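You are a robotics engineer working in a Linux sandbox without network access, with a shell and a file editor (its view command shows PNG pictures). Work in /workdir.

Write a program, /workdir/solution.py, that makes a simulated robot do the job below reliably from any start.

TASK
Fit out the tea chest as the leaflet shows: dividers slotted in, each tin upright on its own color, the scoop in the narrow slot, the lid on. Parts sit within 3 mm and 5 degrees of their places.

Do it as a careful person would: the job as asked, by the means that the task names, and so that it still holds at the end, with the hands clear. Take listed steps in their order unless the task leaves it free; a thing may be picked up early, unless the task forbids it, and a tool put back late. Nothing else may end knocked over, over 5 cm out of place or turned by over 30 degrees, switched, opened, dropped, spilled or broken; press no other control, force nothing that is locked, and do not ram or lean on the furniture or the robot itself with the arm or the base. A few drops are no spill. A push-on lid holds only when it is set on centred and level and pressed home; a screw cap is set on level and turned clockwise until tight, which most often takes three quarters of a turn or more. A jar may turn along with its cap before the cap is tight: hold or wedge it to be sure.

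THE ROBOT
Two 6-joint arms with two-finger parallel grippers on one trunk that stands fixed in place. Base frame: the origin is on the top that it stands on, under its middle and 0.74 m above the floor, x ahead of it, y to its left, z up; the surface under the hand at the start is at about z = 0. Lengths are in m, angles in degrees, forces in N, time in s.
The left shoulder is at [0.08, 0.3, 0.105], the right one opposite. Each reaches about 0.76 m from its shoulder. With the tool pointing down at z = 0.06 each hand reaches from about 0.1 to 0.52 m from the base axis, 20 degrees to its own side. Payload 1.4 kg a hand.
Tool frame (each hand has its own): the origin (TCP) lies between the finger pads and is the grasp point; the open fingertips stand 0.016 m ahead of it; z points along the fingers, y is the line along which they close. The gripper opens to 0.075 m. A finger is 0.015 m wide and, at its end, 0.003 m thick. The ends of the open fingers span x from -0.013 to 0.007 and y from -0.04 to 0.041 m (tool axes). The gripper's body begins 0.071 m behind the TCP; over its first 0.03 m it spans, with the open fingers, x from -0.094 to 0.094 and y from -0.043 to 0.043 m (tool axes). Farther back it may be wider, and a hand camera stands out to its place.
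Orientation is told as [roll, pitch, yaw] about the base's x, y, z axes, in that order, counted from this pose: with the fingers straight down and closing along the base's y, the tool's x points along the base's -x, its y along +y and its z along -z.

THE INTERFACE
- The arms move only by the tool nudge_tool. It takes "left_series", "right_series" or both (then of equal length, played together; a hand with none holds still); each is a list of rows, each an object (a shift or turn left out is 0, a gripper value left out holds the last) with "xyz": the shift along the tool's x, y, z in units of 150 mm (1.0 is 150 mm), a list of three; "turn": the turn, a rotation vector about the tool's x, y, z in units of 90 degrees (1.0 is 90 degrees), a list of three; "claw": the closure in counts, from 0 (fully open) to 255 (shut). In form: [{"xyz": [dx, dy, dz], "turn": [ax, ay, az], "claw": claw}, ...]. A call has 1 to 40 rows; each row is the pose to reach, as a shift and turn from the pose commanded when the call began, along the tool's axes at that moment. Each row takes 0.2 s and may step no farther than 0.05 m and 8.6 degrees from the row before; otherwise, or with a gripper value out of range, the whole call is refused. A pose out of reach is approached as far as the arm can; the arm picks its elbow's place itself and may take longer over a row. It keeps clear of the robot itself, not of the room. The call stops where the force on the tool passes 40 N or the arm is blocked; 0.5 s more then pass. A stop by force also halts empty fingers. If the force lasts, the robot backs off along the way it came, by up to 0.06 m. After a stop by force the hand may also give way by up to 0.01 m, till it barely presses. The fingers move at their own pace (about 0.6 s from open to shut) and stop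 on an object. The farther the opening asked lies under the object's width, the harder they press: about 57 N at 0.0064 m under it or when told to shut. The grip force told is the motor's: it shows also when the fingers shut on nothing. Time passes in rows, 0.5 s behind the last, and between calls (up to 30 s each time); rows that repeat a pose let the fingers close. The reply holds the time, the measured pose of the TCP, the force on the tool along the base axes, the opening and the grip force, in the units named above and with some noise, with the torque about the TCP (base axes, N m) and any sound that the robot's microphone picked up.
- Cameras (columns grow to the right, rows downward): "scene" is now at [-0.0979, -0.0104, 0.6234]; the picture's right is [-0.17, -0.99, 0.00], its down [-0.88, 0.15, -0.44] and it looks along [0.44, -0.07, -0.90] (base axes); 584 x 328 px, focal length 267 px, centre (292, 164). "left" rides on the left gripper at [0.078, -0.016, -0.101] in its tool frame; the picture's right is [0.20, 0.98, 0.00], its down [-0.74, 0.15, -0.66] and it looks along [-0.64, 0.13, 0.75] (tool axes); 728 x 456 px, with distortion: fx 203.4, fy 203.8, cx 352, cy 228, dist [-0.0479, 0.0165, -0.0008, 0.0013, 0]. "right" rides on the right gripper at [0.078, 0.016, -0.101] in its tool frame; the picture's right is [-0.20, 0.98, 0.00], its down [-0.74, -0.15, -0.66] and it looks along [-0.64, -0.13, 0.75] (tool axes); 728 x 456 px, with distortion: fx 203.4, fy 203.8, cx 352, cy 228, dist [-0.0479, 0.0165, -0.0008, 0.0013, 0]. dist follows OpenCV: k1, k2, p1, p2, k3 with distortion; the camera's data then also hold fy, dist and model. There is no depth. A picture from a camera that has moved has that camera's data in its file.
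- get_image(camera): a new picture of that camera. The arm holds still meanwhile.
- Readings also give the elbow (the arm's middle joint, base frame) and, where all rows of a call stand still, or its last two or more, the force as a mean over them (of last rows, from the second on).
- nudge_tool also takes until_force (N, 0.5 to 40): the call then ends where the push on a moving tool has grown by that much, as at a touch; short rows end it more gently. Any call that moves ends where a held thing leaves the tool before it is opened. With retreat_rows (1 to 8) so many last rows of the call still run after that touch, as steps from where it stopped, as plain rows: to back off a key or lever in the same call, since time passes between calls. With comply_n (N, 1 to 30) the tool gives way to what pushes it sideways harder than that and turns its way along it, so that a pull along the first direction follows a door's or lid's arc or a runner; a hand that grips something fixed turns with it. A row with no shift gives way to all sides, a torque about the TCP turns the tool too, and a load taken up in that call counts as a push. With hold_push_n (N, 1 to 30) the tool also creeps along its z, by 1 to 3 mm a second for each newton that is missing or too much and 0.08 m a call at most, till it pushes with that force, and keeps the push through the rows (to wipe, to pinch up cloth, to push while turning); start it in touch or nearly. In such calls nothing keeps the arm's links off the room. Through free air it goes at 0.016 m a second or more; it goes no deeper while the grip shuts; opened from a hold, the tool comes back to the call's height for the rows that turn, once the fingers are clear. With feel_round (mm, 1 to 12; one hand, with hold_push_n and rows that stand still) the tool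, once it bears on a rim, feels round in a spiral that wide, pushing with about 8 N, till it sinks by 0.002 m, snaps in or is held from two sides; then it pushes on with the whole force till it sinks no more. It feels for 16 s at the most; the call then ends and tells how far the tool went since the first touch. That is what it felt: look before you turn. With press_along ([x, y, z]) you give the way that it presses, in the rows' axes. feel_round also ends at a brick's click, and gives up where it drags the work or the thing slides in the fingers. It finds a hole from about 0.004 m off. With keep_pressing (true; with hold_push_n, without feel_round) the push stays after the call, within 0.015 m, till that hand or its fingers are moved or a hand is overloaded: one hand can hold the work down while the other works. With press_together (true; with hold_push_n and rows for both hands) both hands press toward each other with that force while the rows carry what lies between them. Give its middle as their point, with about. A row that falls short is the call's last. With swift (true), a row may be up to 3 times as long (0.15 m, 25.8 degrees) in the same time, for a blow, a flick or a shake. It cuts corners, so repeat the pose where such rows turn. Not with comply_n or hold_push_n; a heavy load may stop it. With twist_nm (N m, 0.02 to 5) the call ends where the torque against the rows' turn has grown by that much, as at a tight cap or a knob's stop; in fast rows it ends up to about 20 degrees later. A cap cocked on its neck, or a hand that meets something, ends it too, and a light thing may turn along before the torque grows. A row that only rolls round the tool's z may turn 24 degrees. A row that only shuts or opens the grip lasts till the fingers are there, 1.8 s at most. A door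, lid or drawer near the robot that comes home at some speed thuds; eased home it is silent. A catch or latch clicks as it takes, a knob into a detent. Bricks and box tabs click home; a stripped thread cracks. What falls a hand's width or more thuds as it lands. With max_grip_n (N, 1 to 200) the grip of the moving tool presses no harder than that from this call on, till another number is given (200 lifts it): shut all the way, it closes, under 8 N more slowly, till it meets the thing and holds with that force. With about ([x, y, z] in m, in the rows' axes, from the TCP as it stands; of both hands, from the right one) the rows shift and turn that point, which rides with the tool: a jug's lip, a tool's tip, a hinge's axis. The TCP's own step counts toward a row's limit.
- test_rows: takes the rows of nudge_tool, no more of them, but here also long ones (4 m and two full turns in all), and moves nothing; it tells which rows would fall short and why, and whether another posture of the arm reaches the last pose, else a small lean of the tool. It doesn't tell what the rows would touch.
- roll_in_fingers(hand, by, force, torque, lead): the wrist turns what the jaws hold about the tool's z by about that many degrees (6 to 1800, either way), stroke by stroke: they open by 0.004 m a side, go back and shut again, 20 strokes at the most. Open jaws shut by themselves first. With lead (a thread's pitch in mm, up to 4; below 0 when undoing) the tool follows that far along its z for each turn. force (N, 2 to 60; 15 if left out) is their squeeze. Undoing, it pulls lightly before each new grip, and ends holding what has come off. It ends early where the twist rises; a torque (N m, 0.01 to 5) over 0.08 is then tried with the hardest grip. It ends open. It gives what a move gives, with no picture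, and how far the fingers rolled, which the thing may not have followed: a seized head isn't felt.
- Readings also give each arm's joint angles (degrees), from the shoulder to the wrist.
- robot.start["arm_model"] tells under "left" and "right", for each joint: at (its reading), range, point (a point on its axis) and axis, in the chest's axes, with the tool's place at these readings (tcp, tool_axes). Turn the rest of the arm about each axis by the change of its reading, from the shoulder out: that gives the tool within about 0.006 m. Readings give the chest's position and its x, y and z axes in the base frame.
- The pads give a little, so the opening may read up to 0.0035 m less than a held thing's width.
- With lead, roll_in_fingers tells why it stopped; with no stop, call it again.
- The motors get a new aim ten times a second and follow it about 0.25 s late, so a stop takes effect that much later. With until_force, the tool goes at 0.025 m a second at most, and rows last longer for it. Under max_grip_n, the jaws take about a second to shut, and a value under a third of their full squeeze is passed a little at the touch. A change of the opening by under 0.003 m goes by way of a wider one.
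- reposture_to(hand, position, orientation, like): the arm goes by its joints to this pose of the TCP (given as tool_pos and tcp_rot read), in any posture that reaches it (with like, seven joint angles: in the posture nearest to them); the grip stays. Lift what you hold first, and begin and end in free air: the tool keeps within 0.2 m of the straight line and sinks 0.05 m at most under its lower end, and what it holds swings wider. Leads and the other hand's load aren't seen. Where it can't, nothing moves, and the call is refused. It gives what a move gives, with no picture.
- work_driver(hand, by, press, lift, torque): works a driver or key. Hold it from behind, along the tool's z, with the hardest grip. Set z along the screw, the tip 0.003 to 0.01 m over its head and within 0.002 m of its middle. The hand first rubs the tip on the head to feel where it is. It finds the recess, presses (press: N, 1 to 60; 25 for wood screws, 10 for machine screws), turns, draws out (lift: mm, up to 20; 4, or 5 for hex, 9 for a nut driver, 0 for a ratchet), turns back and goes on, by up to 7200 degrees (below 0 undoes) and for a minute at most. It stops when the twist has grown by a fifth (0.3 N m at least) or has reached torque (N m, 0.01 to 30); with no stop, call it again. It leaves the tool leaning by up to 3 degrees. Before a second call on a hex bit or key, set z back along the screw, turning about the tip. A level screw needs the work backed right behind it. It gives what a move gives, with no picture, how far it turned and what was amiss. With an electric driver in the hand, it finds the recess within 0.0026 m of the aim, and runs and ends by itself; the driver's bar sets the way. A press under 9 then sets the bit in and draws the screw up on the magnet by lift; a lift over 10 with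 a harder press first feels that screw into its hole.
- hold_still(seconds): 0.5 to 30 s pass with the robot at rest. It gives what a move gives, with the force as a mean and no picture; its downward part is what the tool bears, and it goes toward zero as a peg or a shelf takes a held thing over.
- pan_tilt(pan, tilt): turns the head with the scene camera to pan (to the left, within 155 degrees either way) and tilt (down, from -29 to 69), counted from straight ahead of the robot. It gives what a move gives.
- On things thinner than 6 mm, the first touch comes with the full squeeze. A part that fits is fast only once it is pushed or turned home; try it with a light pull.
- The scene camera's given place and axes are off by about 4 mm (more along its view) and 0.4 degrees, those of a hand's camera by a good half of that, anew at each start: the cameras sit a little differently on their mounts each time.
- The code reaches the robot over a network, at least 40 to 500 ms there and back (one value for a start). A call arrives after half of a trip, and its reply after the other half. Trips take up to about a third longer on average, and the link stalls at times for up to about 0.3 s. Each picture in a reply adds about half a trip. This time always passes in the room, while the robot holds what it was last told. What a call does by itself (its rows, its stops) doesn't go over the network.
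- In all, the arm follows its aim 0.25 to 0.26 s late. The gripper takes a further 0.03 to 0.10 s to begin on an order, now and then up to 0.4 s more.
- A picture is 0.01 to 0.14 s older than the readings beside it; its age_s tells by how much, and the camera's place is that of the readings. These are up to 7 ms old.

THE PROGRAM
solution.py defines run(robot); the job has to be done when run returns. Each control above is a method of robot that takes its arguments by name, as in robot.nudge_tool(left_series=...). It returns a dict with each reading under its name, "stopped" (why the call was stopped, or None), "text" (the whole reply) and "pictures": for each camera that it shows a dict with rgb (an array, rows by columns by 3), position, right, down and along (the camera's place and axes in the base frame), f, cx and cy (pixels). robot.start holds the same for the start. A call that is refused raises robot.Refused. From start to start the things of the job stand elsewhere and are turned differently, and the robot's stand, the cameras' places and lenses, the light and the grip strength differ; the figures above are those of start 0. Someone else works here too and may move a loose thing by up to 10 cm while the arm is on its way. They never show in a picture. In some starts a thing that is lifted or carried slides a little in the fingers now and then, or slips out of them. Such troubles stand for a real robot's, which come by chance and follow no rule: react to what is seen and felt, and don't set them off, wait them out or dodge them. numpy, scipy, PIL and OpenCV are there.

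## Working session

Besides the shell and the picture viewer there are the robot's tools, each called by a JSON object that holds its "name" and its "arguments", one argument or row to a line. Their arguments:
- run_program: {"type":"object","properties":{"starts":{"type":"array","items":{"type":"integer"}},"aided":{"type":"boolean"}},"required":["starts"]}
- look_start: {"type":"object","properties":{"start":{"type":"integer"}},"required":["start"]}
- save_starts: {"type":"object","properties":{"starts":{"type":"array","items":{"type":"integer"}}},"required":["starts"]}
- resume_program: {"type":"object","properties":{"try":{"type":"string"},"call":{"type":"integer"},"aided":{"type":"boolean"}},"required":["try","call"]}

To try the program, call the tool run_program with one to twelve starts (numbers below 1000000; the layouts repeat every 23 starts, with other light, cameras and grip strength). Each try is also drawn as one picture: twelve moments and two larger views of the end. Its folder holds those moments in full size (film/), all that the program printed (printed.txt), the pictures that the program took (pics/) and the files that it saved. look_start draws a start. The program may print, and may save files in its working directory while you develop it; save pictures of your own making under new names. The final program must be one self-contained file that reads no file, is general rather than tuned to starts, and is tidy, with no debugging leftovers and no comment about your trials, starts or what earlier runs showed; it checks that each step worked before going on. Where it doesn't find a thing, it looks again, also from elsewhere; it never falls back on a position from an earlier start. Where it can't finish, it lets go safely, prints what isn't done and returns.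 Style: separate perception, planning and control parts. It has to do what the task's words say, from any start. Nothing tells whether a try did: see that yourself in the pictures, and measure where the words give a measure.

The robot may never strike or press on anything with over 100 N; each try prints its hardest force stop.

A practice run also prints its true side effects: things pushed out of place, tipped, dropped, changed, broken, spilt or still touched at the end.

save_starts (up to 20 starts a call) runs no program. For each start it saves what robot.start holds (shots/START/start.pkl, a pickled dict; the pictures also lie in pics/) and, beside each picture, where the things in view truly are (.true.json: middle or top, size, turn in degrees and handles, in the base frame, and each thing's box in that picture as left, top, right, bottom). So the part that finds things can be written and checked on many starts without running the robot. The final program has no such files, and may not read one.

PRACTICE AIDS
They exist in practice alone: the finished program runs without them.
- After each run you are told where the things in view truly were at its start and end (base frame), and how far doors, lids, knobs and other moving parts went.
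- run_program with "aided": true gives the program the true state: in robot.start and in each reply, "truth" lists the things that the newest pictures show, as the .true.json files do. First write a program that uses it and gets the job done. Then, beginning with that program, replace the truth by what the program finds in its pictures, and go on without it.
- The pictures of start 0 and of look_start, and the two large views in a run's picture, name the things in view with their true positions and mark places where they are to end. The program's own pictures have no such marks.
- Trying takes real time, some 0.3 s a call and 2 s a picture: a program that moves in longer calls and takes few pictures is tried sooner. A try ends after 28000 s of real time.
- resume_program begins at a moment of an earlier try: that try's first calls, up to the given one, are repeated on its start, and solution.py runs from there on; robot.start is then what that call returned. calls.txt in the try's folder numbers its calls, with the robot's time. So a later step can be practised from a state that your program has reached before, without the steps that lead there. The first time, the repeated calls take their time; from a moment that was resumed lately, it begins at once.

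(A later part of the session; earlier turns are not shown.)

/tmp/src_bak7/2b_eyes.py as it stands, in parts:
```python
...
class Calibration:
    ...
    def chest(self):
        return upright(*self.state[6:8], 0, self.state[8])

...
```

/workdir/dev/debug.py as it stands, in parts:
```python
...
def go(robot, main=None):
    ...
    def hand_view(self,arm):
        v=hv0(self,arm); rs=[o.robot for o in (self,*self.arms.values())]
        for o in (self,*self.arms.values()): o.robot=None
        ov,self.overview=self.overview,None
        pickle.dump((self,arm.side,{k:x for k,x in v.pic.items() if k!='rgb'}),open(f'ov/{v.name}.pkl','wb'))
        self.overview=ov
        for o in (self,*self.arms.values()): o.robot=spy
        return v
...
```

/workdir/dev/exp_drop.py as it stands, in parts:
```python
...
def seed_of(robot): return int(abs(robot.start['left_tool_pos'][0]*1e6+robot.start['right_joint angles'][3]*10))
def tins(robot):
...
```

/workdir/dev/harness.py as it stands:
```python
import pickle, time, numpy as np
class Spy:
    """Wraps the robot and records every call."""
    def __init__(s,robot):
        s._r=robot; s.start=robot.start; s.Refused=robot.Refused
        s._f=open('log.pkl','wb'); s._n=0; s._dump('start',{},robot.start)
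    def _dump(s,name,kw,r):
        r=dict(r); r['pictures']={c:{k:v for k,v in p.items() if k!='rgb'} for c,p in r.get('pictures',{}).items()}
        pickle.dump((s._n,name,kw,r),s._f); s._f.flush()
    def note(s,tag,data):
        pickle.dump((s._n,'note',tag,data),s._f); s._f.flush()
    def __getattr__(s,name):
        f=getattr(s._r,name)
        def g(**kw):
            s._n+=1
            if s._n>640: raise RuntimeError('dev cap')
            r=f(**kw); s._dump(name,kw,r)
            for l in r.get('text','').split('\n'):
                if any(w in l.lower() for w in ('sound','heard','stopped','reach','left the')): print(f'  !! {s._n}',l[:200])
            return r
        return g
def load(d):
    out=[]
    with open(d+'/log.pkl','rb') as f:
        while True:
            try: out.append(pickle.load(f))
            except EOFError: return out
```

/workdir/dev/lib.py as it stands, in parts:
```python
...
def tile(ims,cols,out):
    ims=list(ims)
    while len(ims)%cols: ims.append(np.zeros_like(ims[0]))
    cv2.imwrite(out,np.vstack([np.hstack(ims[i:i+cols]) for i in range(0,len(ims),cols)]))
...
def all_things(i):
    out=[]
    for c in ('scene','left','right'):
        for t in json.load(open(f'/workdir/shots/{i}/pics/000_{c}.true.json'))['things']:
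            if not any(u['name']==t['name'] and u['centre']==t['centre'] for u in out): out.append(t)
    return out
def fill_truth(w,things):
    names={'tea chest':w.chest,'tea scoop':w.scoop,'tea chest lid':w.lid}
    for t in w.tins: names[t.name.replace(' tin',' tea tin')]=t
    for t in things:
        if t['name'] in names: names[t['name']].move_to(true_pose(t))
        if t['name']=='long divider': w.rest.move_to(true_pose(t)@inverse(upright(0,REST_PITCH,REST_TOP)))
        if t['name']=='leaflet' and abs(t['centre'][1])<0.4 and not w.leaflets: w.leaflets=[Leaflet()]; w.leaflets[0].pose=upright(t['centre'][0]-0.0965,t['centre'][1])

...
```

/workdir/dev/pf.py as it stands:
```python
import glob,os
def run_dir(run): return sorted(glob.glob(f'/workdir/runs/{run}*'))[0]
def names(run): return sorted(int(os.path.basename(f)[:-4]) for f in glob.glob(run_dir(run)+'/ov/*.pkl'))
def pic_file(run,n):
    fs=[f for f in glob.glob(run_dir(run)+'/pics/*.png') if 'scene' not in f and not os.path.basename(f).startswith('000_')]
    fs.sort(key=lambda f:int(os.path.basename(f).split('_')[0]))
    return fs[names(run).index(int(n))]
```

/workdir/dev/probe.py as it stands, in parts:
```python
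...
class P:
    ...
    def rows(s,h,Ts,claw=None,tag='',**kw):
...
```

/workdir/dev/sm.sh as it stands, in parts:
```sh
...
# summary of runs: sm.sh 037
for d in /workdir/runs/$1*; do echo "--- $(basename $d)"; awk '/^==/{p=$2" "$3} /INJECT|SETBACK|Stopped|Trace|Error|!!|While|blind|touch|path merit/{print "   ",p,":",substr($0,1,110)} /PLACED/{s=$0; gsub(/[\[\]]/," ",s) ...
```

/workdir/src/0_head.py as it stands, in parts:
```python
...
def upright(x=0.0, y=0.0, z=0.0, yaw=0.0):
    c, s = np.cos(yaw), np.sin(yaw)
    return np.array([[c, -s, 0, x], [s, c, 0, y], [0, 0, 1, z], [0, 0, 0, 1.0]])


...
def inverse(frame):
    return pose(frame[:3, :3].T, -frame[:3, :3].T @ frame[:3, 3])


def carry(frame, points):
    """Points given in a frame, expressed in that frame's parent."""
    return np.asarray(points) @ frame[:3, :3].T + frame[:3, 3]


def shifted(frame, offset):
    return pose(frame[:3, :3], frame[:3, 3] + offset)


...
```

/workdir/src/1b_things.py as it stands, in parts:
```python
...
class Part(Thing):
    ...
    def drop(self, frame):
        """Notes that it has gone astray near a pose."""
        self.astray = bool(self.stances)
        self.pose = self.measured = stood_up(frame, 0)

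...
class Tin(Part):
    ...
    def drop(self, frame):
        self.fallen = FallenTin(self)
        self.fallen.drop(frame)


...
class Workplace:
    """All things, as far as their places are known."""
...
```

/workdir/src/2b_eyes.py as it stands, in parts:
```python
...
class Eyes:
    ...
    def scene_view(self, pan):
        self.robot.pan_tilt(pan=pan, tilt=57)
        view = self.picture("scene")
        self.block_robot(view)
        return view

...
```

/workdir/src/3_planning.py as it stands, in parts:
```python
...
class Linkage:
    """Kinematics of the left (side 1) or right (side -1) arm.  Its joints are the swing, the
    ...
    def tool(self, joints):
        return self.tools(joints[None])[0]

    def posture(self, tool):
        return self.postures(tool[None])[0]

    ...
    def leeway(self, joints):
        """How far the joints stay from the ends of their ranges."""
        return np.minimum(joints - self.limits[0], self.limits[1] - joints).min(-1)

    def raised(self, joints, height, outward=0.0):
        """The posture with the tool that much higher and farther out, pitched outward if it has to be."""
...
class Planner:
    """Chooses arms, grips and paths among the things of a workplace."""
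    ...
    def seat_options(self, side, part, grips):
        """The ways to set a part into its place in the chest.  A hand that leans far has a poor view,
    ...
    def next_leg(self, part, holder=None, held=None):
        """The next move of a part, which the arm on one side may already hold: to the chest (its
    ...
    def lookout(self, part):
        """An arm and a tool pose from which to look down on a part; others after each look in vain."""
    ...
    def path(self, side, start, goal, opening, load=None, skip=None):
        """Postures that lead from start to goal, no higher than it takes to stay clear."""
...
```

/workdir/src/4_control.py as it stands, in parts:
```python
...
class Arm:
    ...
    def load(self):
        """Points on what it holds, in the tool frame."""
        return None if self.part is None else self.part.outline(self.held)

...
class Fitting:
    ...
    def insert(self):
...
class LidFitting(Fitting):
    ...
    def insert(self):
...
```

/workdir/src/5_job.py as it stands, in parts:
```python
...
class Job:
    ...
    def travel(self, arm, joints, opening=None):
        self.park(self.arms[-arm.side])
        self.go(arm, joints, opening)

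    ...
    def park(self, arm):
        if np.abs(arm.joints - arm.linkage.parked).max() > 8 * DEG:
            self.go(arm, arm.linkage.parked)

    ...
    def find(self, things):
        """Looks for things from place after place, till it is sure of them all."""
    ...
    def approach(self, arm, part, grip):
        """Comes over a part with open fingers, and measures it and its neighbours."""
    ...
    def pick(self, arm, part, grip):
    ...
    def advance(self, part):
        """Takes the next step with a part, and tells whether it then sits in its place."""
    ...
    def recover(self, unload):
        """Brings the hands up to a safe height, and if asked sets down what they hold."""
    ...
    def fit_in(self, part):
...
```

View /workdir/view/a.png

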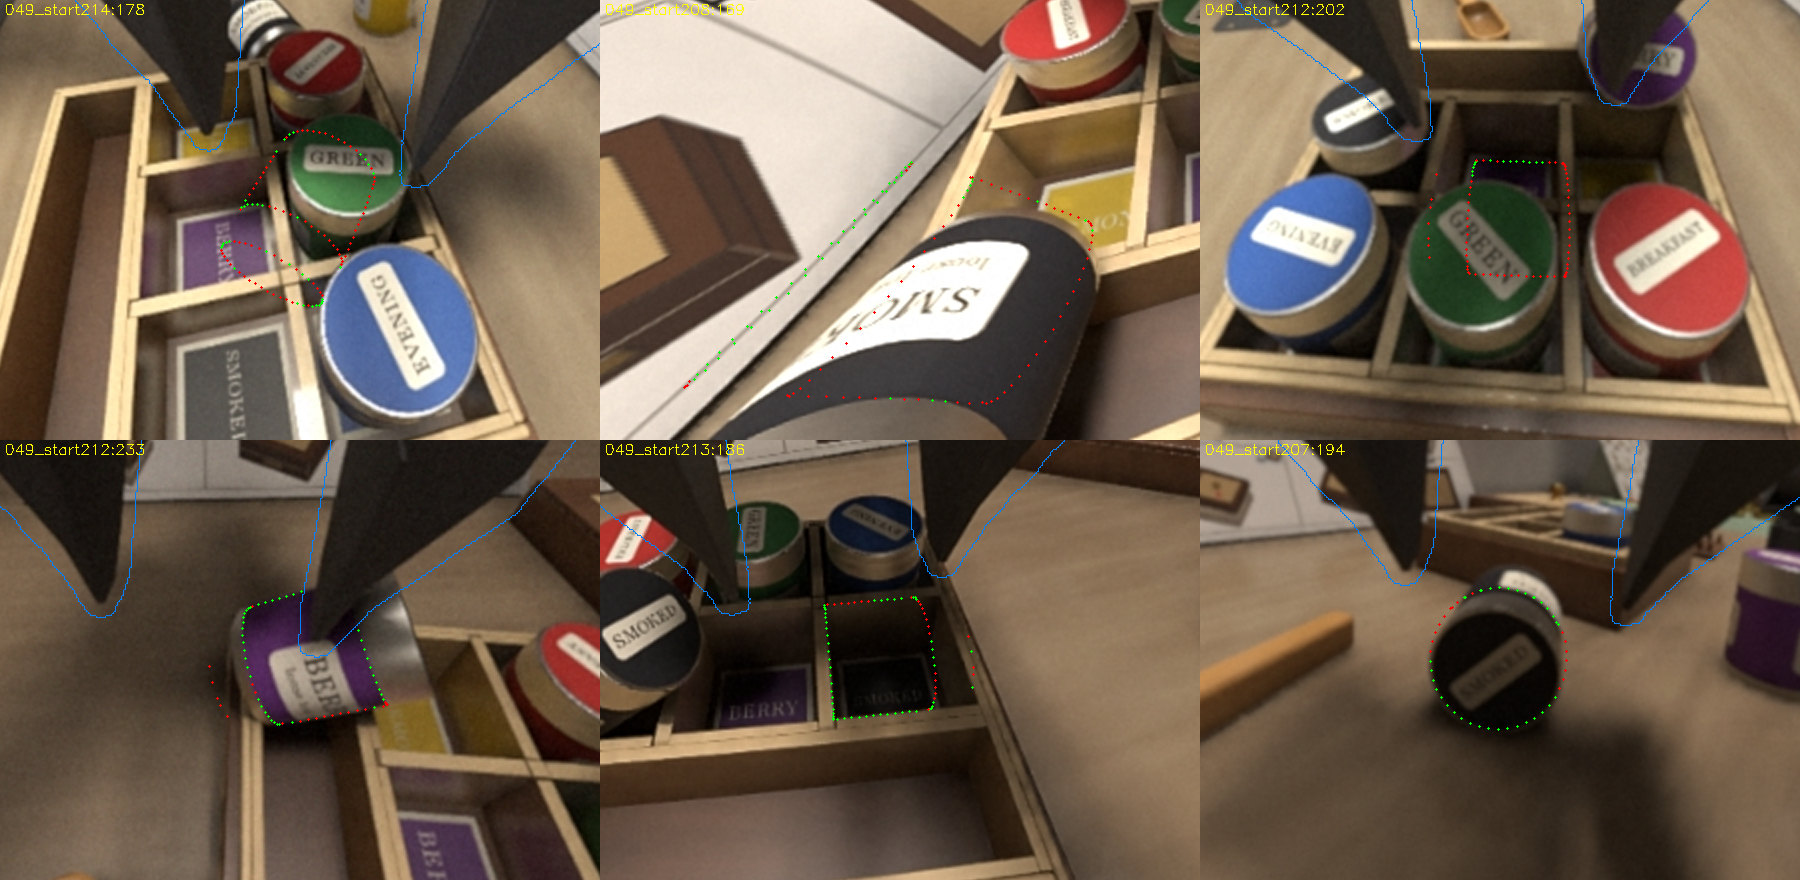

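```bash
cd /workdir/dev; cat >> exp_drop.py <<'E'

def inject_near(job,spy,victims,rng,reach=(0.0,0.125)):
    """opens the fingers where the carried victim passes over or by the chest"""
    state={'carry':False}; plain=spy.nudge_tool
    def nudge_tool(**kw):
        a=next(a for a in job.arms.values() if a.name+'_series' in kw); rows=kw[a.name+'_series']
        if a.part in victims and len(rows)>10 and state['carry']:
            T=a.nominal.tool(a.aim); P=carry(T,0.15*np.array([r['xyz'] for r in rows])); L=carry(inverse(job.chest.pose),P)
            lo,hi=(0.05,0.2) if isinstance(a.part,Lid) else reach
            d=np.abs(L[:,:2]).max(1); ok=np.flatnonzero((d>=lo)&(d<hi)&(np.arange(len(rows))<len(rows)-5)&(np.arange(len(rows))>1))
            if len(ok):
                victims.remove(a.part); k=int(rng.choice(ok)); n=len(rows); rows=[dict(r) for r in rows[:k+4]]
                rows[k]['claw']=int(255*(1-(a.part.width+0.008)/0.075)); rows[k+3]['claw']=255
                r=plain(**{a.name+'_series':rows}); r['stopped']='injected drop'
                print('  INJECT',a.part.name,'row',k,'of',n,L[k]); return r
        return plain(**kw)
    spy.nudge_tool=nudge_tool
    f0=Arm.follow
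    def follow(self,*a,**k):
        state['carry']=True
        try: return f0(self,*a,**k)
        finally: state['carry']=False
    Arm.follow=follow
def collect(robot):
    job=Job(robot); w=job.workplace; rng=np.random.default_rng(seed_of(robot)); victims=[]
    inject_near(job,robot,victims,rng)
    job.find([job.chest,w.lid,w.rest,*w.tins,w.scoop])
    order=list(w.tins); k=int(rng.integers(0,4))
    if rng.random()<0.6: order.insert(k+int(rng.integers(0,2)),order.pop(3))
    for p in w.dividers+order[:k]: print('==',p.name); job.fit_in(p)
    for p in order[k:k+3]+[w.lid]:
        print('==',p.name); victims.append(p)
        try:
            for _ in range(6):
                if isinstance(p,Lid) and any(a.part is p for a in job.arms.values()):
                    a=next(a for a in job.arms.values() if a.part is p); tool=job.planner.seat_options(a.side,p,inverse(a.held)[None])[0].tool
                    job.travel(a,a.linkage.raised(a.linkage.posture(tool),0.07)); break
                if isinstance(p,Lid):
                    leg=job.planner.next_leg(p); a=job.arms[leg.side]; g=inverse(p.pose)@leg.start; job.approach(a,p,g); job.pick(a,p,g)
                elif job.advance(p): break
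        except Setback as e:
            print('  SETBACK',e); job.recover(False)
        q=p.fallen or p
        if not q.astray: continue
        for i in range(4):
            try:
                q.refuted=[q.pose]*(i*2); side,tool=job.planner.lookout(q); a=job.arms[side]
                job.travel(a,a.linkage.posture(shifted(tool,0.02*Z)) if a.linkage.leeway(a.linkage.posture(shifted(tool,0.02*Z)))>3*DEG and i==3 else a.linkage.posture(tool),0.06)
                v=job.eyes.hand_view(a); print('  LOOK',v.name,q.name)
            except Setback as e: print('  SETBACK',e); job.recover(False)
        q.refuted=[]
        # a rough obstacle for what follows
        for t in robot_truth(robot):
            if t['name']==p.name.replace(' tin',' tea tin'): q.pose=q.measured=upright(*t['centre'][:2],max(0,t['centre'][2]-0.0235))
    for a in job.arms.values(): job.park(a)
    v=job.eyes.scene_view(0); print('  SCENE',v.name)
def robot_truth(spy): return load('.')[-1][3].get('truth') or []
E
cat > ../solution.py <<'E'
import sys
sys.path.insert(0,'/workdir/dev')
import debug, exp_drop
def run(robot): debug.go(robot, exp_drop.collect)
E
python3 - <<'E'
from lib import *
import exp_drop
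w=Workplace(); fill_truth(w,all_things(3)); P=Planner(w,{s:Linkage(s) for s in (1,-1)},lambda p:True)
import time
for p in (w.dividers[0],w.tins[0],w.scoop,w.lid):
    t0=time.time(); print(P.next_leg(p).side,time.time()-t0)
t=w.tins[0]; t.drop(w.chest.pose); q=t.fallen
for i in range(5):
    q.refuted=[q.pose]*i*2; s,T=P.lookout(q); print(s,T[:3,3],np.degrees(Linkage(s).posture(T)).round())
q.pose=upright(0.25,0.2,0,1); t0=time.time(); print(P.next_leg(q).side,time.time()-t0)
E
```

```text
  plan long divider -1  0.27
-1 0.05543327331542969
  plan blue tin -1  0.58
-1 0.4892294406890869
  plan scoop -1  4.24
-1 0.05642843246459961
  plan lid -1  0.45
-1 0.05311322212219238
-1 [ 0.256 -0.17   0.15 ] [31.  1. 97. 81. -0. 14.]
-1 [ 0.254 -0.189  0.15 ] [ 21.  -5. 103.  81.  -0.  49.]
-1 [ 0.256 -0.17   0.15 ] [ 35. -16. 113.  65.   6.  17.]
-1 [ 0.254 -0.189  0.15 ] [ 33. -15. 111.  74.  17.  60.]
-1 [ 0.239 -0.201  0.15 ] [ 17. -15. 112.  83.  -0.  90.]
  plan fallen blue tin 1 relay 11.35
1 14.812092781066895
```

{"name": "run_program", "arguments": {
  "starts": [219,220,221,222,223,224,225,226,227,228,229,230],
  "aided": true
}}

```text
start 219: the program ran to its end; ended at 471 s after 202 calls; force stops 0; side effects: tc lid is still touched; picture: runs/050_start219/film.png
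truly, at the start (base frame, m): tea chest middle [0.31, 0.151, 0.023], turned -7.0 degrees; long divider middle [0.195, -0.143, 0.027], turned -113.0 degrees; short divider middle [0.162, -0.129, 0.027], turned -113.0 degrees; short divider middle [0.129, -0.115, 0.027], turned -113.0 degrees; red tea tin middle [0.396, 0.389, 0.03], turned -22.0 degrees; green tea tin middle [0.568, 0.491, 0.03], turned -41.0 degrees; blue tea tin middle [0.153, 0.14, 0.03], turned -74.0 degrees; yellow tea tin middle [0.51, 0.391, 0.03], turned 15.0 degrees; purple tea tin middle [0.226, 0.488, 0.03], turned 116.0 degrees; black tea tin middle [0.462, 0.304, 0.03], turned -136.0 degrees; tea scoop middle [0.261, 0.387, 0.009], turned -158.0 degrees; tea chest lid middle [0.404, -0.076, 0.032], turned 1.0 degrees; candelabra arm middle [0.349, -0.516, 0.051], turned 0.0 degrees; leaflet middle [0.619, 0.12, 0.133], turned -90.0 degrees; candelabra arm middle [0.349, -0.563, 0.051], turned 0.0 degrees; divider rest middle [0.162, -0.129, 0.01], turned -113.0 degrees
truly, at the end (base frame, m): tea chest middle [0.31, 0.151, 0.023], turned -8.0 degrees; long divider middle [0.313, 0.172, 0.027], turned -8.0 degrees; short divider middle [0.284, 0.176, 0.027], turned 82.0 degrees; short divider middle [0.341, 0.169, 0.027], turned -98.0 degrees; red tea tin middle [0.382, 0.268, 0.03], turned -28.0 degrees; green tea tin middle [0.316, 0.202, 0.039], turned -19.0 degrees; blue tea tin middle [0.371, 0.194, 0.038], turned 24.0 degrees; yellow tea tin middle [0.51, 0.391, 0.03], turned 15.0 degrees; purple tea tin middle [0.311, 0.148, 0.062], turned 14.0 degrees; black tea tin middle [0.497, 0.118, 0.03], turned 44.0 degrees; tea scoop middle [0.261, 0.387, 0.009], turned -158.0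 degrees; tea chest lid middle [-0.231, -0.651, 0.172], turned -161.0 degrees

start 220: the program ran to its end; ended at 703 s after 319 calls; force stops 0; side effects: none; picture: runs/050_start220/film.png
truly, at the start (base frame, m): tea chest middle [0.331, -0.219, 0.023], turned -95.0 degrees; long divider middle [0.278, -0.426, 0.027], turned -89.0 degrees; short divider middle [0.242, -0.426, 0.027], turned -89.0 degrees; short divider middle [0.206, -0.427, 0.027], turned -89.0 degrees; red tea tin middle [0.371, -0.014, 0.03], turned 167.0 degrees; green tea tin middle [0.373, 0.178, 0.03], turned 133.0 degrees; blue tea tin middle [0.097, 0.025, 0.03], turned -179.0 degrees; yellow tea tin middle [0.217, -0.023, 0.03], turned -65.0 degrees; purple tea tin middle [0.427, 0.072, 0.03], turned 156.0 degrees; black tea tin middle [0.654, 0.106, 0.03], turned -47.0 degrees; tea scoop middle [0.108, -0.158, 0.009], turned -18.0 degrees; tea chest lid middle [0.414, -0.45, 0.032], turned -88.0 degrees; large tier middle [0.42, 0.32, 0.017], turned -90.0 degrees; divider rest middle [0.242, -0.426, 0.01], turned -89.0 degrees; small tier middle [0.255, 0.31, 0.017], turned -90.0 degrees; crown middle [0.275, 0.415, 0.011], turned -90.0 degrees
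truly, at the end (base frame, m): tea chest middle [0.333, -0.218, 0.023], turned -96.0 degrees; long divider middle [0.355, -0.22, 0.027], turned 84.0 degrees; short divider middle [0.358, -0.192, 0.027], turned -6.0 degrees; short divider middle [0.352, -0.249, 0.027], turned -6.0 degrees; red tea tin middle [0.389, -0.167, 0.038], turned 161.0 degrees; green tea tin middle [0.384, -0.221, 0.038], turned 82.0 degrees; blue tea tin middle [0.376, -0.277, 0.038], turned 118.0 degrees; yellow tea tin middle [0.319, -0.068, 0.03], turned -73.0 degrees; purple tea tin middle [0.42, -0.085, 0.03], turned 155.0 degrees; black tea tin middle [0.365, -0.062, 0.03], turned -70.0 degrees; tea scoop middle [0.108, -0.158, 0.009], turned -18.0 degrees; tea chest lid middle [0.42, -0.406, 0.055], turned -82.0 degrees

start 221: the program ran to its end; ended at 658 s after 257 calls; force stops 0; side effects: none; picture: runs/050_start221/film.png
truly, at the start (base frame, m): tea chest middle [0.356, -0.279, 0.023], turned -157.0 degrees; long divider middle [0.188, -0.518, 0.027], turned -109.0 degrees; short divider middle [0.154, -0.506, 0.027], turned -109.0 degrees; short divider middle [0.12, -0.495, 0.027], turned -109.0 degrees; red tea tin middle [0.168, -0.24, 0.03], turned -39.0 degrees; green tea tin middle [0.391, 0.037, 0.03], turned -63.0 degrees; blue tea tin middle [0.127, -0.077, 0.03], turned -112.0 degrees; yellow tea tin middle [0.445, -0.051, 0.03], turned -124.0 degrees; purple tea tin middle [0.277, 0.002, 0.03], turned -173.0 degrees; black tea tin middle [0.306, -0.077, 0.03], turned -83.0 degrees; tea scoop middle [0.148, 0.0, 0.009], turned -2.0 degrees; tea chest lid middle [0.451, -0.58, 0.032], turned -170.0 degrees; large tier middle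 [0.42, 0.22, 0.017], turned -90.0 degrees; medium tier middle [0.44, 0.385, 0.017], turned -90.0 degrees; crown middle [0.275, 0.315, 0.011], turned -90.0 degrees; small tier middle [0.255, 0.21, 0.017], turned -90.0 degrees
truly, at the end (base frame, m): tea chest middle [0.357, -0.28, 0.023], turned -157.0 degrees; long divider middle [0.365, -0.3, 0.027], turned 23.0 degrees; short divider middle [0.392, -0.289, 0.027], turned -67.0 degrees; short divider middle [0.339, -0.311, 0.027], turned -67.0 degrees; red tea tin middle [0.428, -0.305, 0.038], turned -61.0 degrees; green tea tin middle [0.375, -0.326, 0.038], turned -41.0 degrees; blue tea tin middle [0.324, -0.349, 0.038], turned 166.0 degrees; yellow tea tin middle [0.451, -0.043, 0.03], turned -122.0 degrees; purple tea tin middle [0.367, -0.14, 0.023], turned -158.0 degrees; black tea tin middle [0.315, -0.163, 0.023], turned 19.0 degrees; tea scoop middle [0.148, 0.0, 0.009], turned -2.0 degrees; tea chest lid middle [0.333, -0.477, 0.054], turned 173.0 degrees; divider rest middle [0.155, -0.507, 0.01], turned -110.0 degrees

start 222: the program ran to its end; ended at 520 s after 213 calls; force stops 0; side effects: none; picture: runs/050_start222/film.png
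truly, at the start (base frame, m): tea chest middle [0.245, -0.281, 0.023], turned -9.0 degrees; long divider middle [0.223, -0.568, 0.027], turned -116.0 degrees; short divider middle [0.191, -0.552, 0.027], turned -116.0 degrees; short divider middle [0.158, -0.536, 0.027], turned -116.0 degrees; red tea tin middle [0.568, 0.038, 0.03], turned 155.0 degrees; green tea tin middle [0.469, 0.09, 0.03], turned -117.0 degrees; blue tea tin middle [0.372, -0.127, 0.03], turned 138.0 degrees; yellow tea tin middle [0.447, -0.204, 0.03], turned -172.0 degrees; purple tea tin middle [0.088, -0.077, 0.03], turned 127.0 degrees; black tea tin middle [0.235, -0.059, 0.03], turned 83.0 degrees; tea scoop middle [0.37, -0.003, 0.009], turned 170.0 degrees; tea chest lid middle [0.413, -0.56, 0.032], turned -88.0 degrees; large tier middle [0.42, 0.22, 0.017], turned -90.0 degrees; medium tier middle [0.44, 0.385, 0.017], turned -90.0 degrees; crown middle [0.275, 0.315, 0.011], turned -90.0 degrees; small tier middle [0.255, 0.21, 0.017], turned -90.0 degrees
truly, at the end (base frame, m): tea chest middle [0.246, -0.279, 0.023], turned -10.0 degrees; long divider middle [0.249, -0.258, 0.027], turned -10.0 degrees; short divider middle [0.221, -0.253, 0.027], turned 80.0 degrees; short divider middle [0.277, -0.263, 0.027], turned 80.0 degrees; red tea tin middle [0.288, -0.137, 0.023], turned 170.0 degrees; green tea tin middle [0.382, -0.032, 0.023], turned 56.0 degrees; yellow tea tin middle [0.447, -0.204, 0.03], turned -172.0 degrees; purple tea tin middle [0.088, -0.077, 0.03], turned 127.0 degrees; black tea tin middle [0.248, -0.289, 0.057], turned -152.0 degrees; tea scoop middle [0.372, 0.009, 0.009], turned 170.0 degrees; tea chest lid middle [0.319, -0.323, 0.065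], turned -40.0 degrees

start 223: the program ran to its end; ended at 406 s after 173 calls; force stops 0; side effects: none; picture: runs/050_start223/film.png
truly, at the start (base frame, m): tea chest middle [0.353, 0.109, 0.023], turned 10.0 degrees; long divider middle [0.277, -0.175, 0.027], turned -90.0 degrees; short divider middle [0.241, -0.175, 0.027], turned -90.0 degrees; short divider middle [0.205, -0.174, 0.027], turned -90.0 degrees; red tea tin middle [0.161, 0.308, 0.03], turned -136.0 degrees; green tea tin middle [0.5, 0.485, 0.03], turned 81.0 degrees; blue tea tin middle [0.247, -0.043, 0.03], turned 175.0 degrees; yellow tea tin middle [0.381, 0.473, 0.03], turned 109.0 degrees; purple tea tin middle [0.256, 0.354, 0.03], turned 104.0 degrees; black tea tin middle [0.456, 0.365, 0.03], turned -43.0 degrees; tea scoop middle [0.36, 0.314, 0.009], turned 85.0 degrees; tea chest lid middle [0.41, -0.14, 0.032], turned 83.0 degrees; candelabra arm middle [0.349, -0.516, 0.051], turned 0.0 degrees; divider rest middle [0.241, -0.175, 0.01], turned -90.0 degrees; candelabra arm middle [0.349, -0.563, 0.051], turned 0.0 degrees; leaflet middle [0.619, 0.12, 0.133], turned -90.0 degrees
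truly, at the end (base frame, m): tea chest middle [0.356, 0.109, 0.023], turned 9.0 degrees; long divider middle [0.352, 0.131, 0.027], turned 9.0 degrees; short divider middle [0.324, 0.127, 0.027], turned -81.0 degrees; short divider middle [0.381, 0.135, 0.027], turned -81.0 degrees; red tea tin middle [0.161, 0.308, 0.03], turned -136.0 degrees; green tea tin middle [0.373, 0.17, 0.076], turned 46.0 degrees; blue tea tin middle [0.291, -0.024, 0.03], turned -120.0 degrees; yellow tea tin middle [0.381, 0.473, 0.03], turned 109.0 degrees; purple tea tin middle [0.256, 0.354, 0.03], turned 104.0 degrees; black tea tin middle [0.487, 0.123, 0.023], turned 48.0 degrees; tea scoop middle [0.36, 0.314, 0.009], turned 85.0 degrees; tea chest lid middle [0.412, -0.01, 0.07], turned 136.0 degrees

start 224: the program ran to its end; ended at 605 s after 217 calls; force stops 0; side effects: none; picture: runs/050_start224/film.png
truly, at the start (base frame, m): tea chest middle [0.22, 0.006, 0.023], turned 176.0 degrees; long divider middle [0.224, -0.204, 0.027], turned -78.0 degrees; short divider middle [0.189, -0.212, 0.027], turned -78.0 degrees; short divider middle [0.153, -0.22, 0.027], turned -78.0 degrees; red tea tin middle [0.398, 0.057, 0.03], turned 27.0 degrees; green tea tin middle [0.492, 0.366, 0.03], turned -91.0 degrees; blue tea tin middle [0.261, 0.239, 0.03], turned -102.0 degrees; yellow tea tin middle [0.412, -0.103, 0.03], turned 78.0 degrees; purple tea tin middle [0.516, 0.293, 0.03], turned -103.0 degrees; black tea tin middle [0.424, 0.164, 0.03], turned -73.0 degrees; tea scoop middle [0.385, 0.27, 0.009], turned 28.0 degrees; tea chest lid middle [0.413, -0.247, 0.032], turned -86.0 degrees; large tier middle [0.42, 0.52, 0.017],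 turned -90.0 degrees; divider rest middle [0.189, -0.212, 0.01], turned -78.0 degrees; small tier middle [0.255, 0.51, 0.017], turned -90.0 degrees; candelabra arm middle [0.349, -0.616, 0.051], turned 0.0 degrees
truly, at the end (base frame, m): tea chest middle [0.221, 0.007, 0.023], turned 176.0 degrees; long divider middle [0.219, -0.014, 0.027], turned 176.0 degrees; short divider middle [0.248, -0.016, 0.027], turned -94.0 degrees; short divider middle [0.191, -0.013, 0.027], turned -94.0 degrees; red tea tin middle [0.268, -0.038, 0.06], turned 17.0 degrees; green tea tin middle [0.216, -0.042, 0.038], turned -155.0 degrees; blue tea tin middle [0.161, -0.039, 0.038], turned -47.0 degrees; yellow tea tin middle [0.412, -0.103, 0.03], turned 78.0 degrees; purple tea tin middle [0.231, 0.024, 0.065], turned -151.0 degrees; black tea tin middle [0.167, 0.015, 0.057], turned -99.0 degrees; tea scoop middle [0.385, 0.27, 0.009], turned 28.0 degrees; tea chest lid middle [0.413, -0.247, 0.032], turned -86.0 degrees

start 225: the program ran to its end; ended at 494 s after 235 calls; force stops 0; side effects: none; picture: runs/050_start225/film.png
truly, at the start (base frame, m): tea chest middle [0.36, 0.035, 0.023], turned -103.0 degrees; long divider middle [0.205, -0.154, 0.027], turned -93.0 degrees; short divider middle [0.169, -0.152, 0.027], turned -93.0 degrees; short divider middle [0.133, -0.15, 0.027], turned -93.0 degrees; red tea tin middle [0.369, 0.255, 0.03], turned 52.0 degrees; green tea tin middle [0.538, 0.311, 0.03], turned 2.0 degrees; blue tea tin middle [0.158, -0.041, 0.03], turned 3.0 degrees; yellow tea tin middle [0.324, 0.38, 0.03], turned -47.0 degrees; purple tea tin middle [0.134, 0.133, 0.03], turned -6.0 degrees; black tea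 tin middle [0.447, 0.268, 0.03], turned -176.0 degrees; tea scoop middle [0.24, 0.224, 0.009], turned -176.0 degrees; tea chest lid middle [0.404, -0.221, 0.032], turned -86.0 degrees; large tier middle [0.42, 0.52, 0.017], turned -90.0 degrees; small tier middle [0.255, 0.51, 0.017], turned -90.0 degrees; divider rest middle [0.169, -0.152, 0.01], turned -93.0 degrees; candelabra arm middle [0.349, -0.616, 0.051], turned 0.0 degrees
truly, at the end (base frame, m): tea chest middle [0.377, 0.027, 0.023], turned -104.0 degrees; long divider middle [0.398, 0.022, 0.027], turned -104.0 degrees; short divider middle [0.405, 0.049, 0.027], turned -14.0 degrees; short divider middle [0.391, -0.006, 0.027], turned -14.0 degrees; red tea tin middle [0.369, 0.255, 0.03], turned 52.0 degrees; green tea tin middle [0.426, 0.014, 0.038], turned -57.0 degrees; blue tea tin middle [0.41, -0.041, 0.038], turned -58.0 degrees; yellow tea tin middle [0.324, 0.38, 0.03], turned -47.0 degrees; purple tea tin middle [0.317, 0.008, 0.066], turned -25.0 degrees; black tea tin middle [0.429, 0.064, 0.061], turned -24.0 degrees; tea scoop middle [0.24, 0.224, 0.009], turned -176.0 degrees; tea chest lid middle [0.434, -0.11, 0.06], turned -95.0 degrees

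start 226: the program ran to its end; ended at 682 s after 275 calls; force stops 0; side effects: none; picture: runs/050_start226/film.png
truly, at the start (base frame, m): tea chest middle [0.269, -0.192, 0.023], turned -174.0 degrees; long divider middle [0.199, -0.416, 0.027], turned -56.0 degrees; short divider middle [0.169, -0.436, 0.027], turned -56.0 degrees; short divider middle [0.139, -0.457, 0.027], turned -56.0 degrees; red tea tin middle [0.397, 0.042, 0.03], turned -27.0 degrees; green tea tin middle [0.308, -0.018, 0.03], turned -63.0 degrees; blue tea tin middle [0.318, 0.177, 0.03], turned -10.0 degrees; yellow tea tin middle [0.611, 0.105, 0.03], turned 162.0 degrees; purple tea tin middle [0.15, -0.022, 0.03], turned 178.0 degrees; black tea tin middle [0.405, 0.207, 0.03], turned -175.0 degrees; tea scoop middle [0.455, -0.23, 0.009], turned -76.0 degrees; tea chest lid middle [0.405, -0.469, 0.032], turned -90.0 degrees; large tier middle [0.42, 0.32, 0.017], turned -90.0 degrees; small tier middle [0.255, 0.31, 0.017], turned -90.0 degrees; crown middle [0.275, 0.415, 0.011], turned -90.0 degrees; medium tier middle [0.44, 0.485, 0.017], turned -90.0 degrees
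truly, at the end (base frame, m): tea chest middle [0.268, -0.189, 0.023], turned -174.0 degrees; long divider middle [0.27, -0.211, 0.027], turned 6.0 degrees; short divider middle [0.241, -0.214, 0.027], turned 96.0 degrees; red tea tin middle [0.329, -0.233, 0.038], turned -36.0 degrees; green tea tin middle [0.273, -0.239, 0.038], turned -163.0 degrees; blue tea tin middle [0.216, -0.245, 0.038], turned -140.0 degrees; yellow tea tin middle [0.262, -0.18, 0.057], turned 165.0 degrees; purple tea tin middle [0.31, -0.132, 0.066], turned 19.0 degrees; black tea tin middle [0.244, -0.133, 0.06], turned 98.0 degrees; tea scoop middle [0.455, -0.23, 0.009], turned -76.0 degrees; tea chest lid middle [0.36, -0.228, 0.077], turned -21.0 degrees

start 227: the program ran to its end; ended at 597 s after 226 calls; force stops 0; side effects: tc lid was dropped, not set down; tc purple was dropped, not set down; tc red was dropped, not set down; picture: runs/050_start227/film.png
truly, at the start (base frame, m): tea chest middle [0.229, -0.32, 0.023], turned -4.0 degrees; long divider middle [0.217, -0.542, 0.027], turned -113.0 degrees; short divider middle [0.184, -0.527, 0.027], turned -113.0 degrees; short divider middle [0.151, -0.513, 0.027], turned -113.0 degrees; red tea tin middle [0.169, -0.139, 0.03], turned -11.0 degrees; green tea tin middle [0.571, 0.0, 0.03], turned -114.0 degrees; blue tea tin middle [0.303, -0.094, 0.03], turned 63.0 degrees; yellow tea tin middle [0.389, -0.007, 0.03], turned -93.0 degrees; purple tea tin middle [0.075, -0.148, 0.03], turned 147.0 degrees; black tea tin middle [0.386, -0.361, 0.03], turned -6.0 degrees; tea scoop middle [0.232, 0.084, 0.009], turned -19.0 degrees; tea chest lid middle [0.435, -0.631, 0.032], turned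 -79.0 degrees; large tier middle [0.42, 0.22, 0.017], turned -90.0 degrees; medium tier middle [0.44, 0.385, 0.017], turned -90.0 degrees; crown middle [0.275, 0.315, 0.011], turned -90.0 degrees; small tier middle [0.255, 0.21, 0.017], turned -90.0 degrees
truly, at the end (base frame, m): tea chest middle [0.229, -0.318, 0.023], turned -3.0 degrees; long divider middle [0.23, -0.296, 0.027], turned -3.0 degrees; short divider middle [0.201, -0.294, 0.027], turned 87.0 degrees; short divider middle [0.258, -0.298, 0.027], turned 87.0 degrees; red tea tin middle [0.244, -0.164, 0.023], turned -25.0 degrees; green tea tin middle [0.231, -0.267, 0.038], turned 136.0 degrees; blue tea tin middle [0.288, -0.27, 0.038], turned 43.0 degrees; yellow tea tin middle [0.389, -0.007, 0.03], turned -93.0 degrees; purple tea tin middle [0.228, -0.371, 0.065], turned 14.0 degrees; black tea tin middle [0.382, -0.346, 0.023], turned -92.0 degrees; tea scoop middle [0.232, 0.084, 0.009], turned -19.0 degrees; tea chest lid middle [0.409, -0.532, 0.032], turned -56.0 degrees

start 228: the program ran to its end; ended at 630 s after 231 calls; force stops 0; side effects: none; picture: runs/050_start228/film.png
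truly, at the start (base frame, m): tea chest middle [0.223, 0.115, 0.023], turned -144.0 degrees; long divider middle [0.289, -0.158, 0.027], turned -86.0 degrees; short divider middle [0.253, -0.161, 0.027], turned -86.0 degrees; short divider middle [0.217, -0.164, 0.027], turned -86.0 degrees; red tea tin middle [0.333, 0.489, 0.03], turned -109.0 degrees; green tea tin middle [0.359, 0.327, 0.03], turned -158.0 degrees; blue tea tin middle [0.223, 0.338, 0.03], turned 135.0 degrees; yellow tea tin middle [0.463, 0.316, 0.03], turned -127.0 degrees; purple tea tin middle [0.418, 0.417, 0.03], turned -91.0 degrees; black tea tin middle [0.433, 0.08, 0.03], turned 172.0 degrees; tea chest lid middle [0.467, -0.223, 0.032], turned -14.0 degrees; candelabra arm middle [0.349, -0.516, 0.051], turned 0.0 degrees; divider rest middle [0.253, -0.161, 0.01], turned -86.0 degrees; leaflet middle [0.619, 0.12, 0.133], turned -90.0 degrees; candelabra arm middle [0.349, -0.563, 0.051], turned 0.0 degrees; candelabra arm middle [0.349, -0.61, 0.051], turned 0.0 degrees
truly, at the end (base frame, m): tea chest middle [0.223, 0.116, 0.023], turned -145.0 degrees; long divider middle [0.235, 0.098, 0.027], turned -145.0 degrees; short divider middle [0.258, 0.114, 0.027], turned 125.0 degrees; short divider middle [0.212, 0.081, 0.027], turned -55.0 degrees; blue tea tin middle [0.204, 0.042, 0.039], turned 155.0 degrees; yellow tea tin middle [0.463, 0.316, 0.03], turned -127.0 degrees; purple tea tin middle [0.27, 0.161, 0.06], turned -51.0 degrees; tea scoop middle [0.176, 0.415, 0.009], turned -180.0 degrees; tea chest lid middle [0.33, 0.046, 0.068], turned 22.0 degrees

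start 229: the program ran to its end; ended at 360 s after 163 calls; force stops 0; side effects: none; picture: runs/050_start229/film.png
truly, at the start (base frame, m): tea chest middle [0.35, -0.281, 0.023], turned 7.0 degrees; long divider middle [0.165, -0.489, 0.027], turned -66.0 degrees; short divider middle [0.132, -0.503, 0.027], turned -66.0 degrees; short divider middle [0.099, -0.518, 0.027], turned -66.0 degrees; red tea tin middle [0.16, -0.289, 0.03], turned 76.0 degrees; green tea tin middle [0.513, -0.005, 0.03], turned -128.0 degrees; blue tea tin middle [0.419, -0.023, 0.03], turned 84.0 degrees; yellow tea tin middle [0.23, -0.096, 0.03], turned 1.0 degrees; purple tea tin middle [0.132, -0.133, 0.03], turned -23.0 degrees; black tea tin middle [0.406, -0.129, 0.03], turned 147.0 degrees; tea scoop middle [0.253, 0.039, 0.009], turned 2.0 degrees; tea chest lid middle [0.416, -0.528, 0.032], turned -90.0 degrees; large tier middle [0.42, 0.22, 0.017], turned -90.0 degrees; medium tier middle [0.44, 0.385, 0.017], turned -90.0 degrees; crown middle [0.275, 0.315, 0.011], turned -90.0 degrees; small tier middle [0.255, 0.21, 0.017], turned -90.0 degrees
truly, at the end (base frame, m): tea chest middle [0.351, -0.279, 0.023], turned 8.0 degrees; long divider middle [0.348, -0.257, 0.027], turned 8.0 degrees; short divider middle [0.319, -0.261, 0.027], turned 98.0 degrees; short divider middle [0.376, -0.254, 0.027], turned 98.0 degrees; red tea tin middle [0.16, -0.289, 0.03], turned 76.0 degrees; green tea tin middle [0.348, -0.228, 0.057], turned 156.0 degrees; blue tea tin middle [0.397, -0.148, 0.03], turned -46.0 degrees; yellow tea tin middle [0.23, -0.096, 0.03], turned 1.0 degrees; purple tea tin middle [0.132, -0.133, 0.03], turned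 -23.0 degrees; black tea tin middle [0.455, -0.066, 0.03], turned 151.0 degrees; tea scoop middle [0.253, 0.039, 0.009], turned 2.0 degrees; tea chest lid middle [0.409, -0.379, 0.063], turned -38.0 degrees; divider rest middle [0.132, -0.504, 0.01], turned -67.0 degrees

start 230: the program ran to its end; ended at 426 s after 170 calls; force stops 0; side effects: none; picture: runs/050_start230/film.png
truly, at the start (base frame, m): tea chest middle [0.235, -0.176, 0.023], turned 91.0 degrees; long divider middle [0.226, -0.417, 0.027], turned -87.0 degrees; short divider middle [0.19, -0.419, 0.027], turned -87.0 degrees; short divider middle [0.154, -0.421, 0.027], turned -87.0 degrees; red tea tin middle [0.317, -0.002, 0.03], turned -50.0 degrees; green tea tin middle [0.071, 0.092, 0.03], turned -37.0 degrees; blue tea tin middle [0.302, 0.17, 0.03], turned -17.0 degrees; yellow tea tin middle [0.427, 0.166, 0.03], turned 22.0 degrees; purple tea tin middle [0.067, -0.091, 0.03], turned 161.0 degrees; black tea tin middle [0.403, -0.082, 0.03], turned 121.0 degrees; tea scoop middle [0.215, 0.107, 0.009], turned 108.0 degrees; tea chest lid middle [0.37, -0.385, 0.032], turned -90.0 degrees; large tier middle [0.37, 0.37, 0.017], turned -90.0 degrees; small tier middle [0.205, 0.36, 0.017], turned -90.0 degrees; leaflet middle [0.569, -0.13, 0.133], turned -90.0 degrees; medium tier middle [0.39, 0.535, 0.017], turned -90.0 degrees
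truly, at the end (base frame, m): tea chest middle [0.235, -0.175, 0.023], turned 91.0 degrees; long divider middle [0.213, -0.176, 0.027], turned 91.0 degrees; short divider middle [0.213, -0.204, 0.027], turned 1.0 degrees; short divider middle [0.213, -0.147, 0.027], turned 1.0 degrees; red tea tin middle [0.237, -0.172, 0.057], turned -108.0 degrees; green tea tin middle [0.232, -0.093, 0.076], turned -81.0 degrees; blue tea tin middle [0.183, -0.123, 0.058], turned -39.0 degrees; yellow tea tin middle [0.427, 0.166, 0.03], turned 22.0 degrees; purple tea tin middle [0.067, -0.091, 0.03], turned 161.0 degrees; black tea tin middle [0.403, -0.082, 0.03], turned 121.0 degrees; tea scoop middle [0.215, 0.107, 0.009], turned 108.0 degrees; tea chest lid middle [0.354, -0.284, 0.06], turned -87.0 degrees
```

```bash
cd /workdir/dev; cat > t81.py <<'E'
from lib import *
import re,os
cases=[]
for d in sorted(glob.glob('/workdir/runs/050_*')):
    L={e[0]:e for e in load(d) if e[1]!='note'}
    for l in open(d+'/trace.txt'):
        m=re.match(r'  LOOK (\d+) (.*)',l)
        if not m: continue
        n=int(m.group(1)); name=m.group(2).replace('fallen ','')
        tn='tea chest lid' if name=='lid' else name.replace(' tin',' tea tin')
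        t=[t for t in L[n][3].get('truth',[]) if t['name']==tn]
        cases.append((os.path.basename(d),n,name,t[0] if t else None))
pickle.dump(cases,open('drops.pkl','wb')); print(len(cases),sum(c[3] is None for c in cases)); print([c[3] for c in cases if c[3] and c[3]['centre'][2]>0.05][:2])
ims=[]
for run,n,name,t in cases[::4]:
    im=cv2.imread(pic_file(run,n))[::-1,::-1][150:,120:620].copy(); cv2.putText(im,f'{run[-3:]} {n} {name}',(4,24),0,.9,(0,255,255),2); ims.append(cv2.resize(im,None,fx=.55,fy=.55,interpolation=cv2.INTER_AREA))
tile(ims,7,'/workdir/view/a.png')
E
python3 t81.py
```

```text
172 0
[{'name': 'purple tea tin', 'centre': [0.311, 0.148, 0.062], 'size': [0.047, 0.047, 0.06], 'yaw': 14.0, 'tilt': 33, 'foot_top_z': [0.02, 0.104]}, {'name': 'purple tea tin', 'centre': [0.311, 0.148, 0.062], 'size': [0.047, 0.047, 0.06], 'yaw': 14.0, 'tilt': 33, 'foot_top_z': [0.02, 0.104]}]
```

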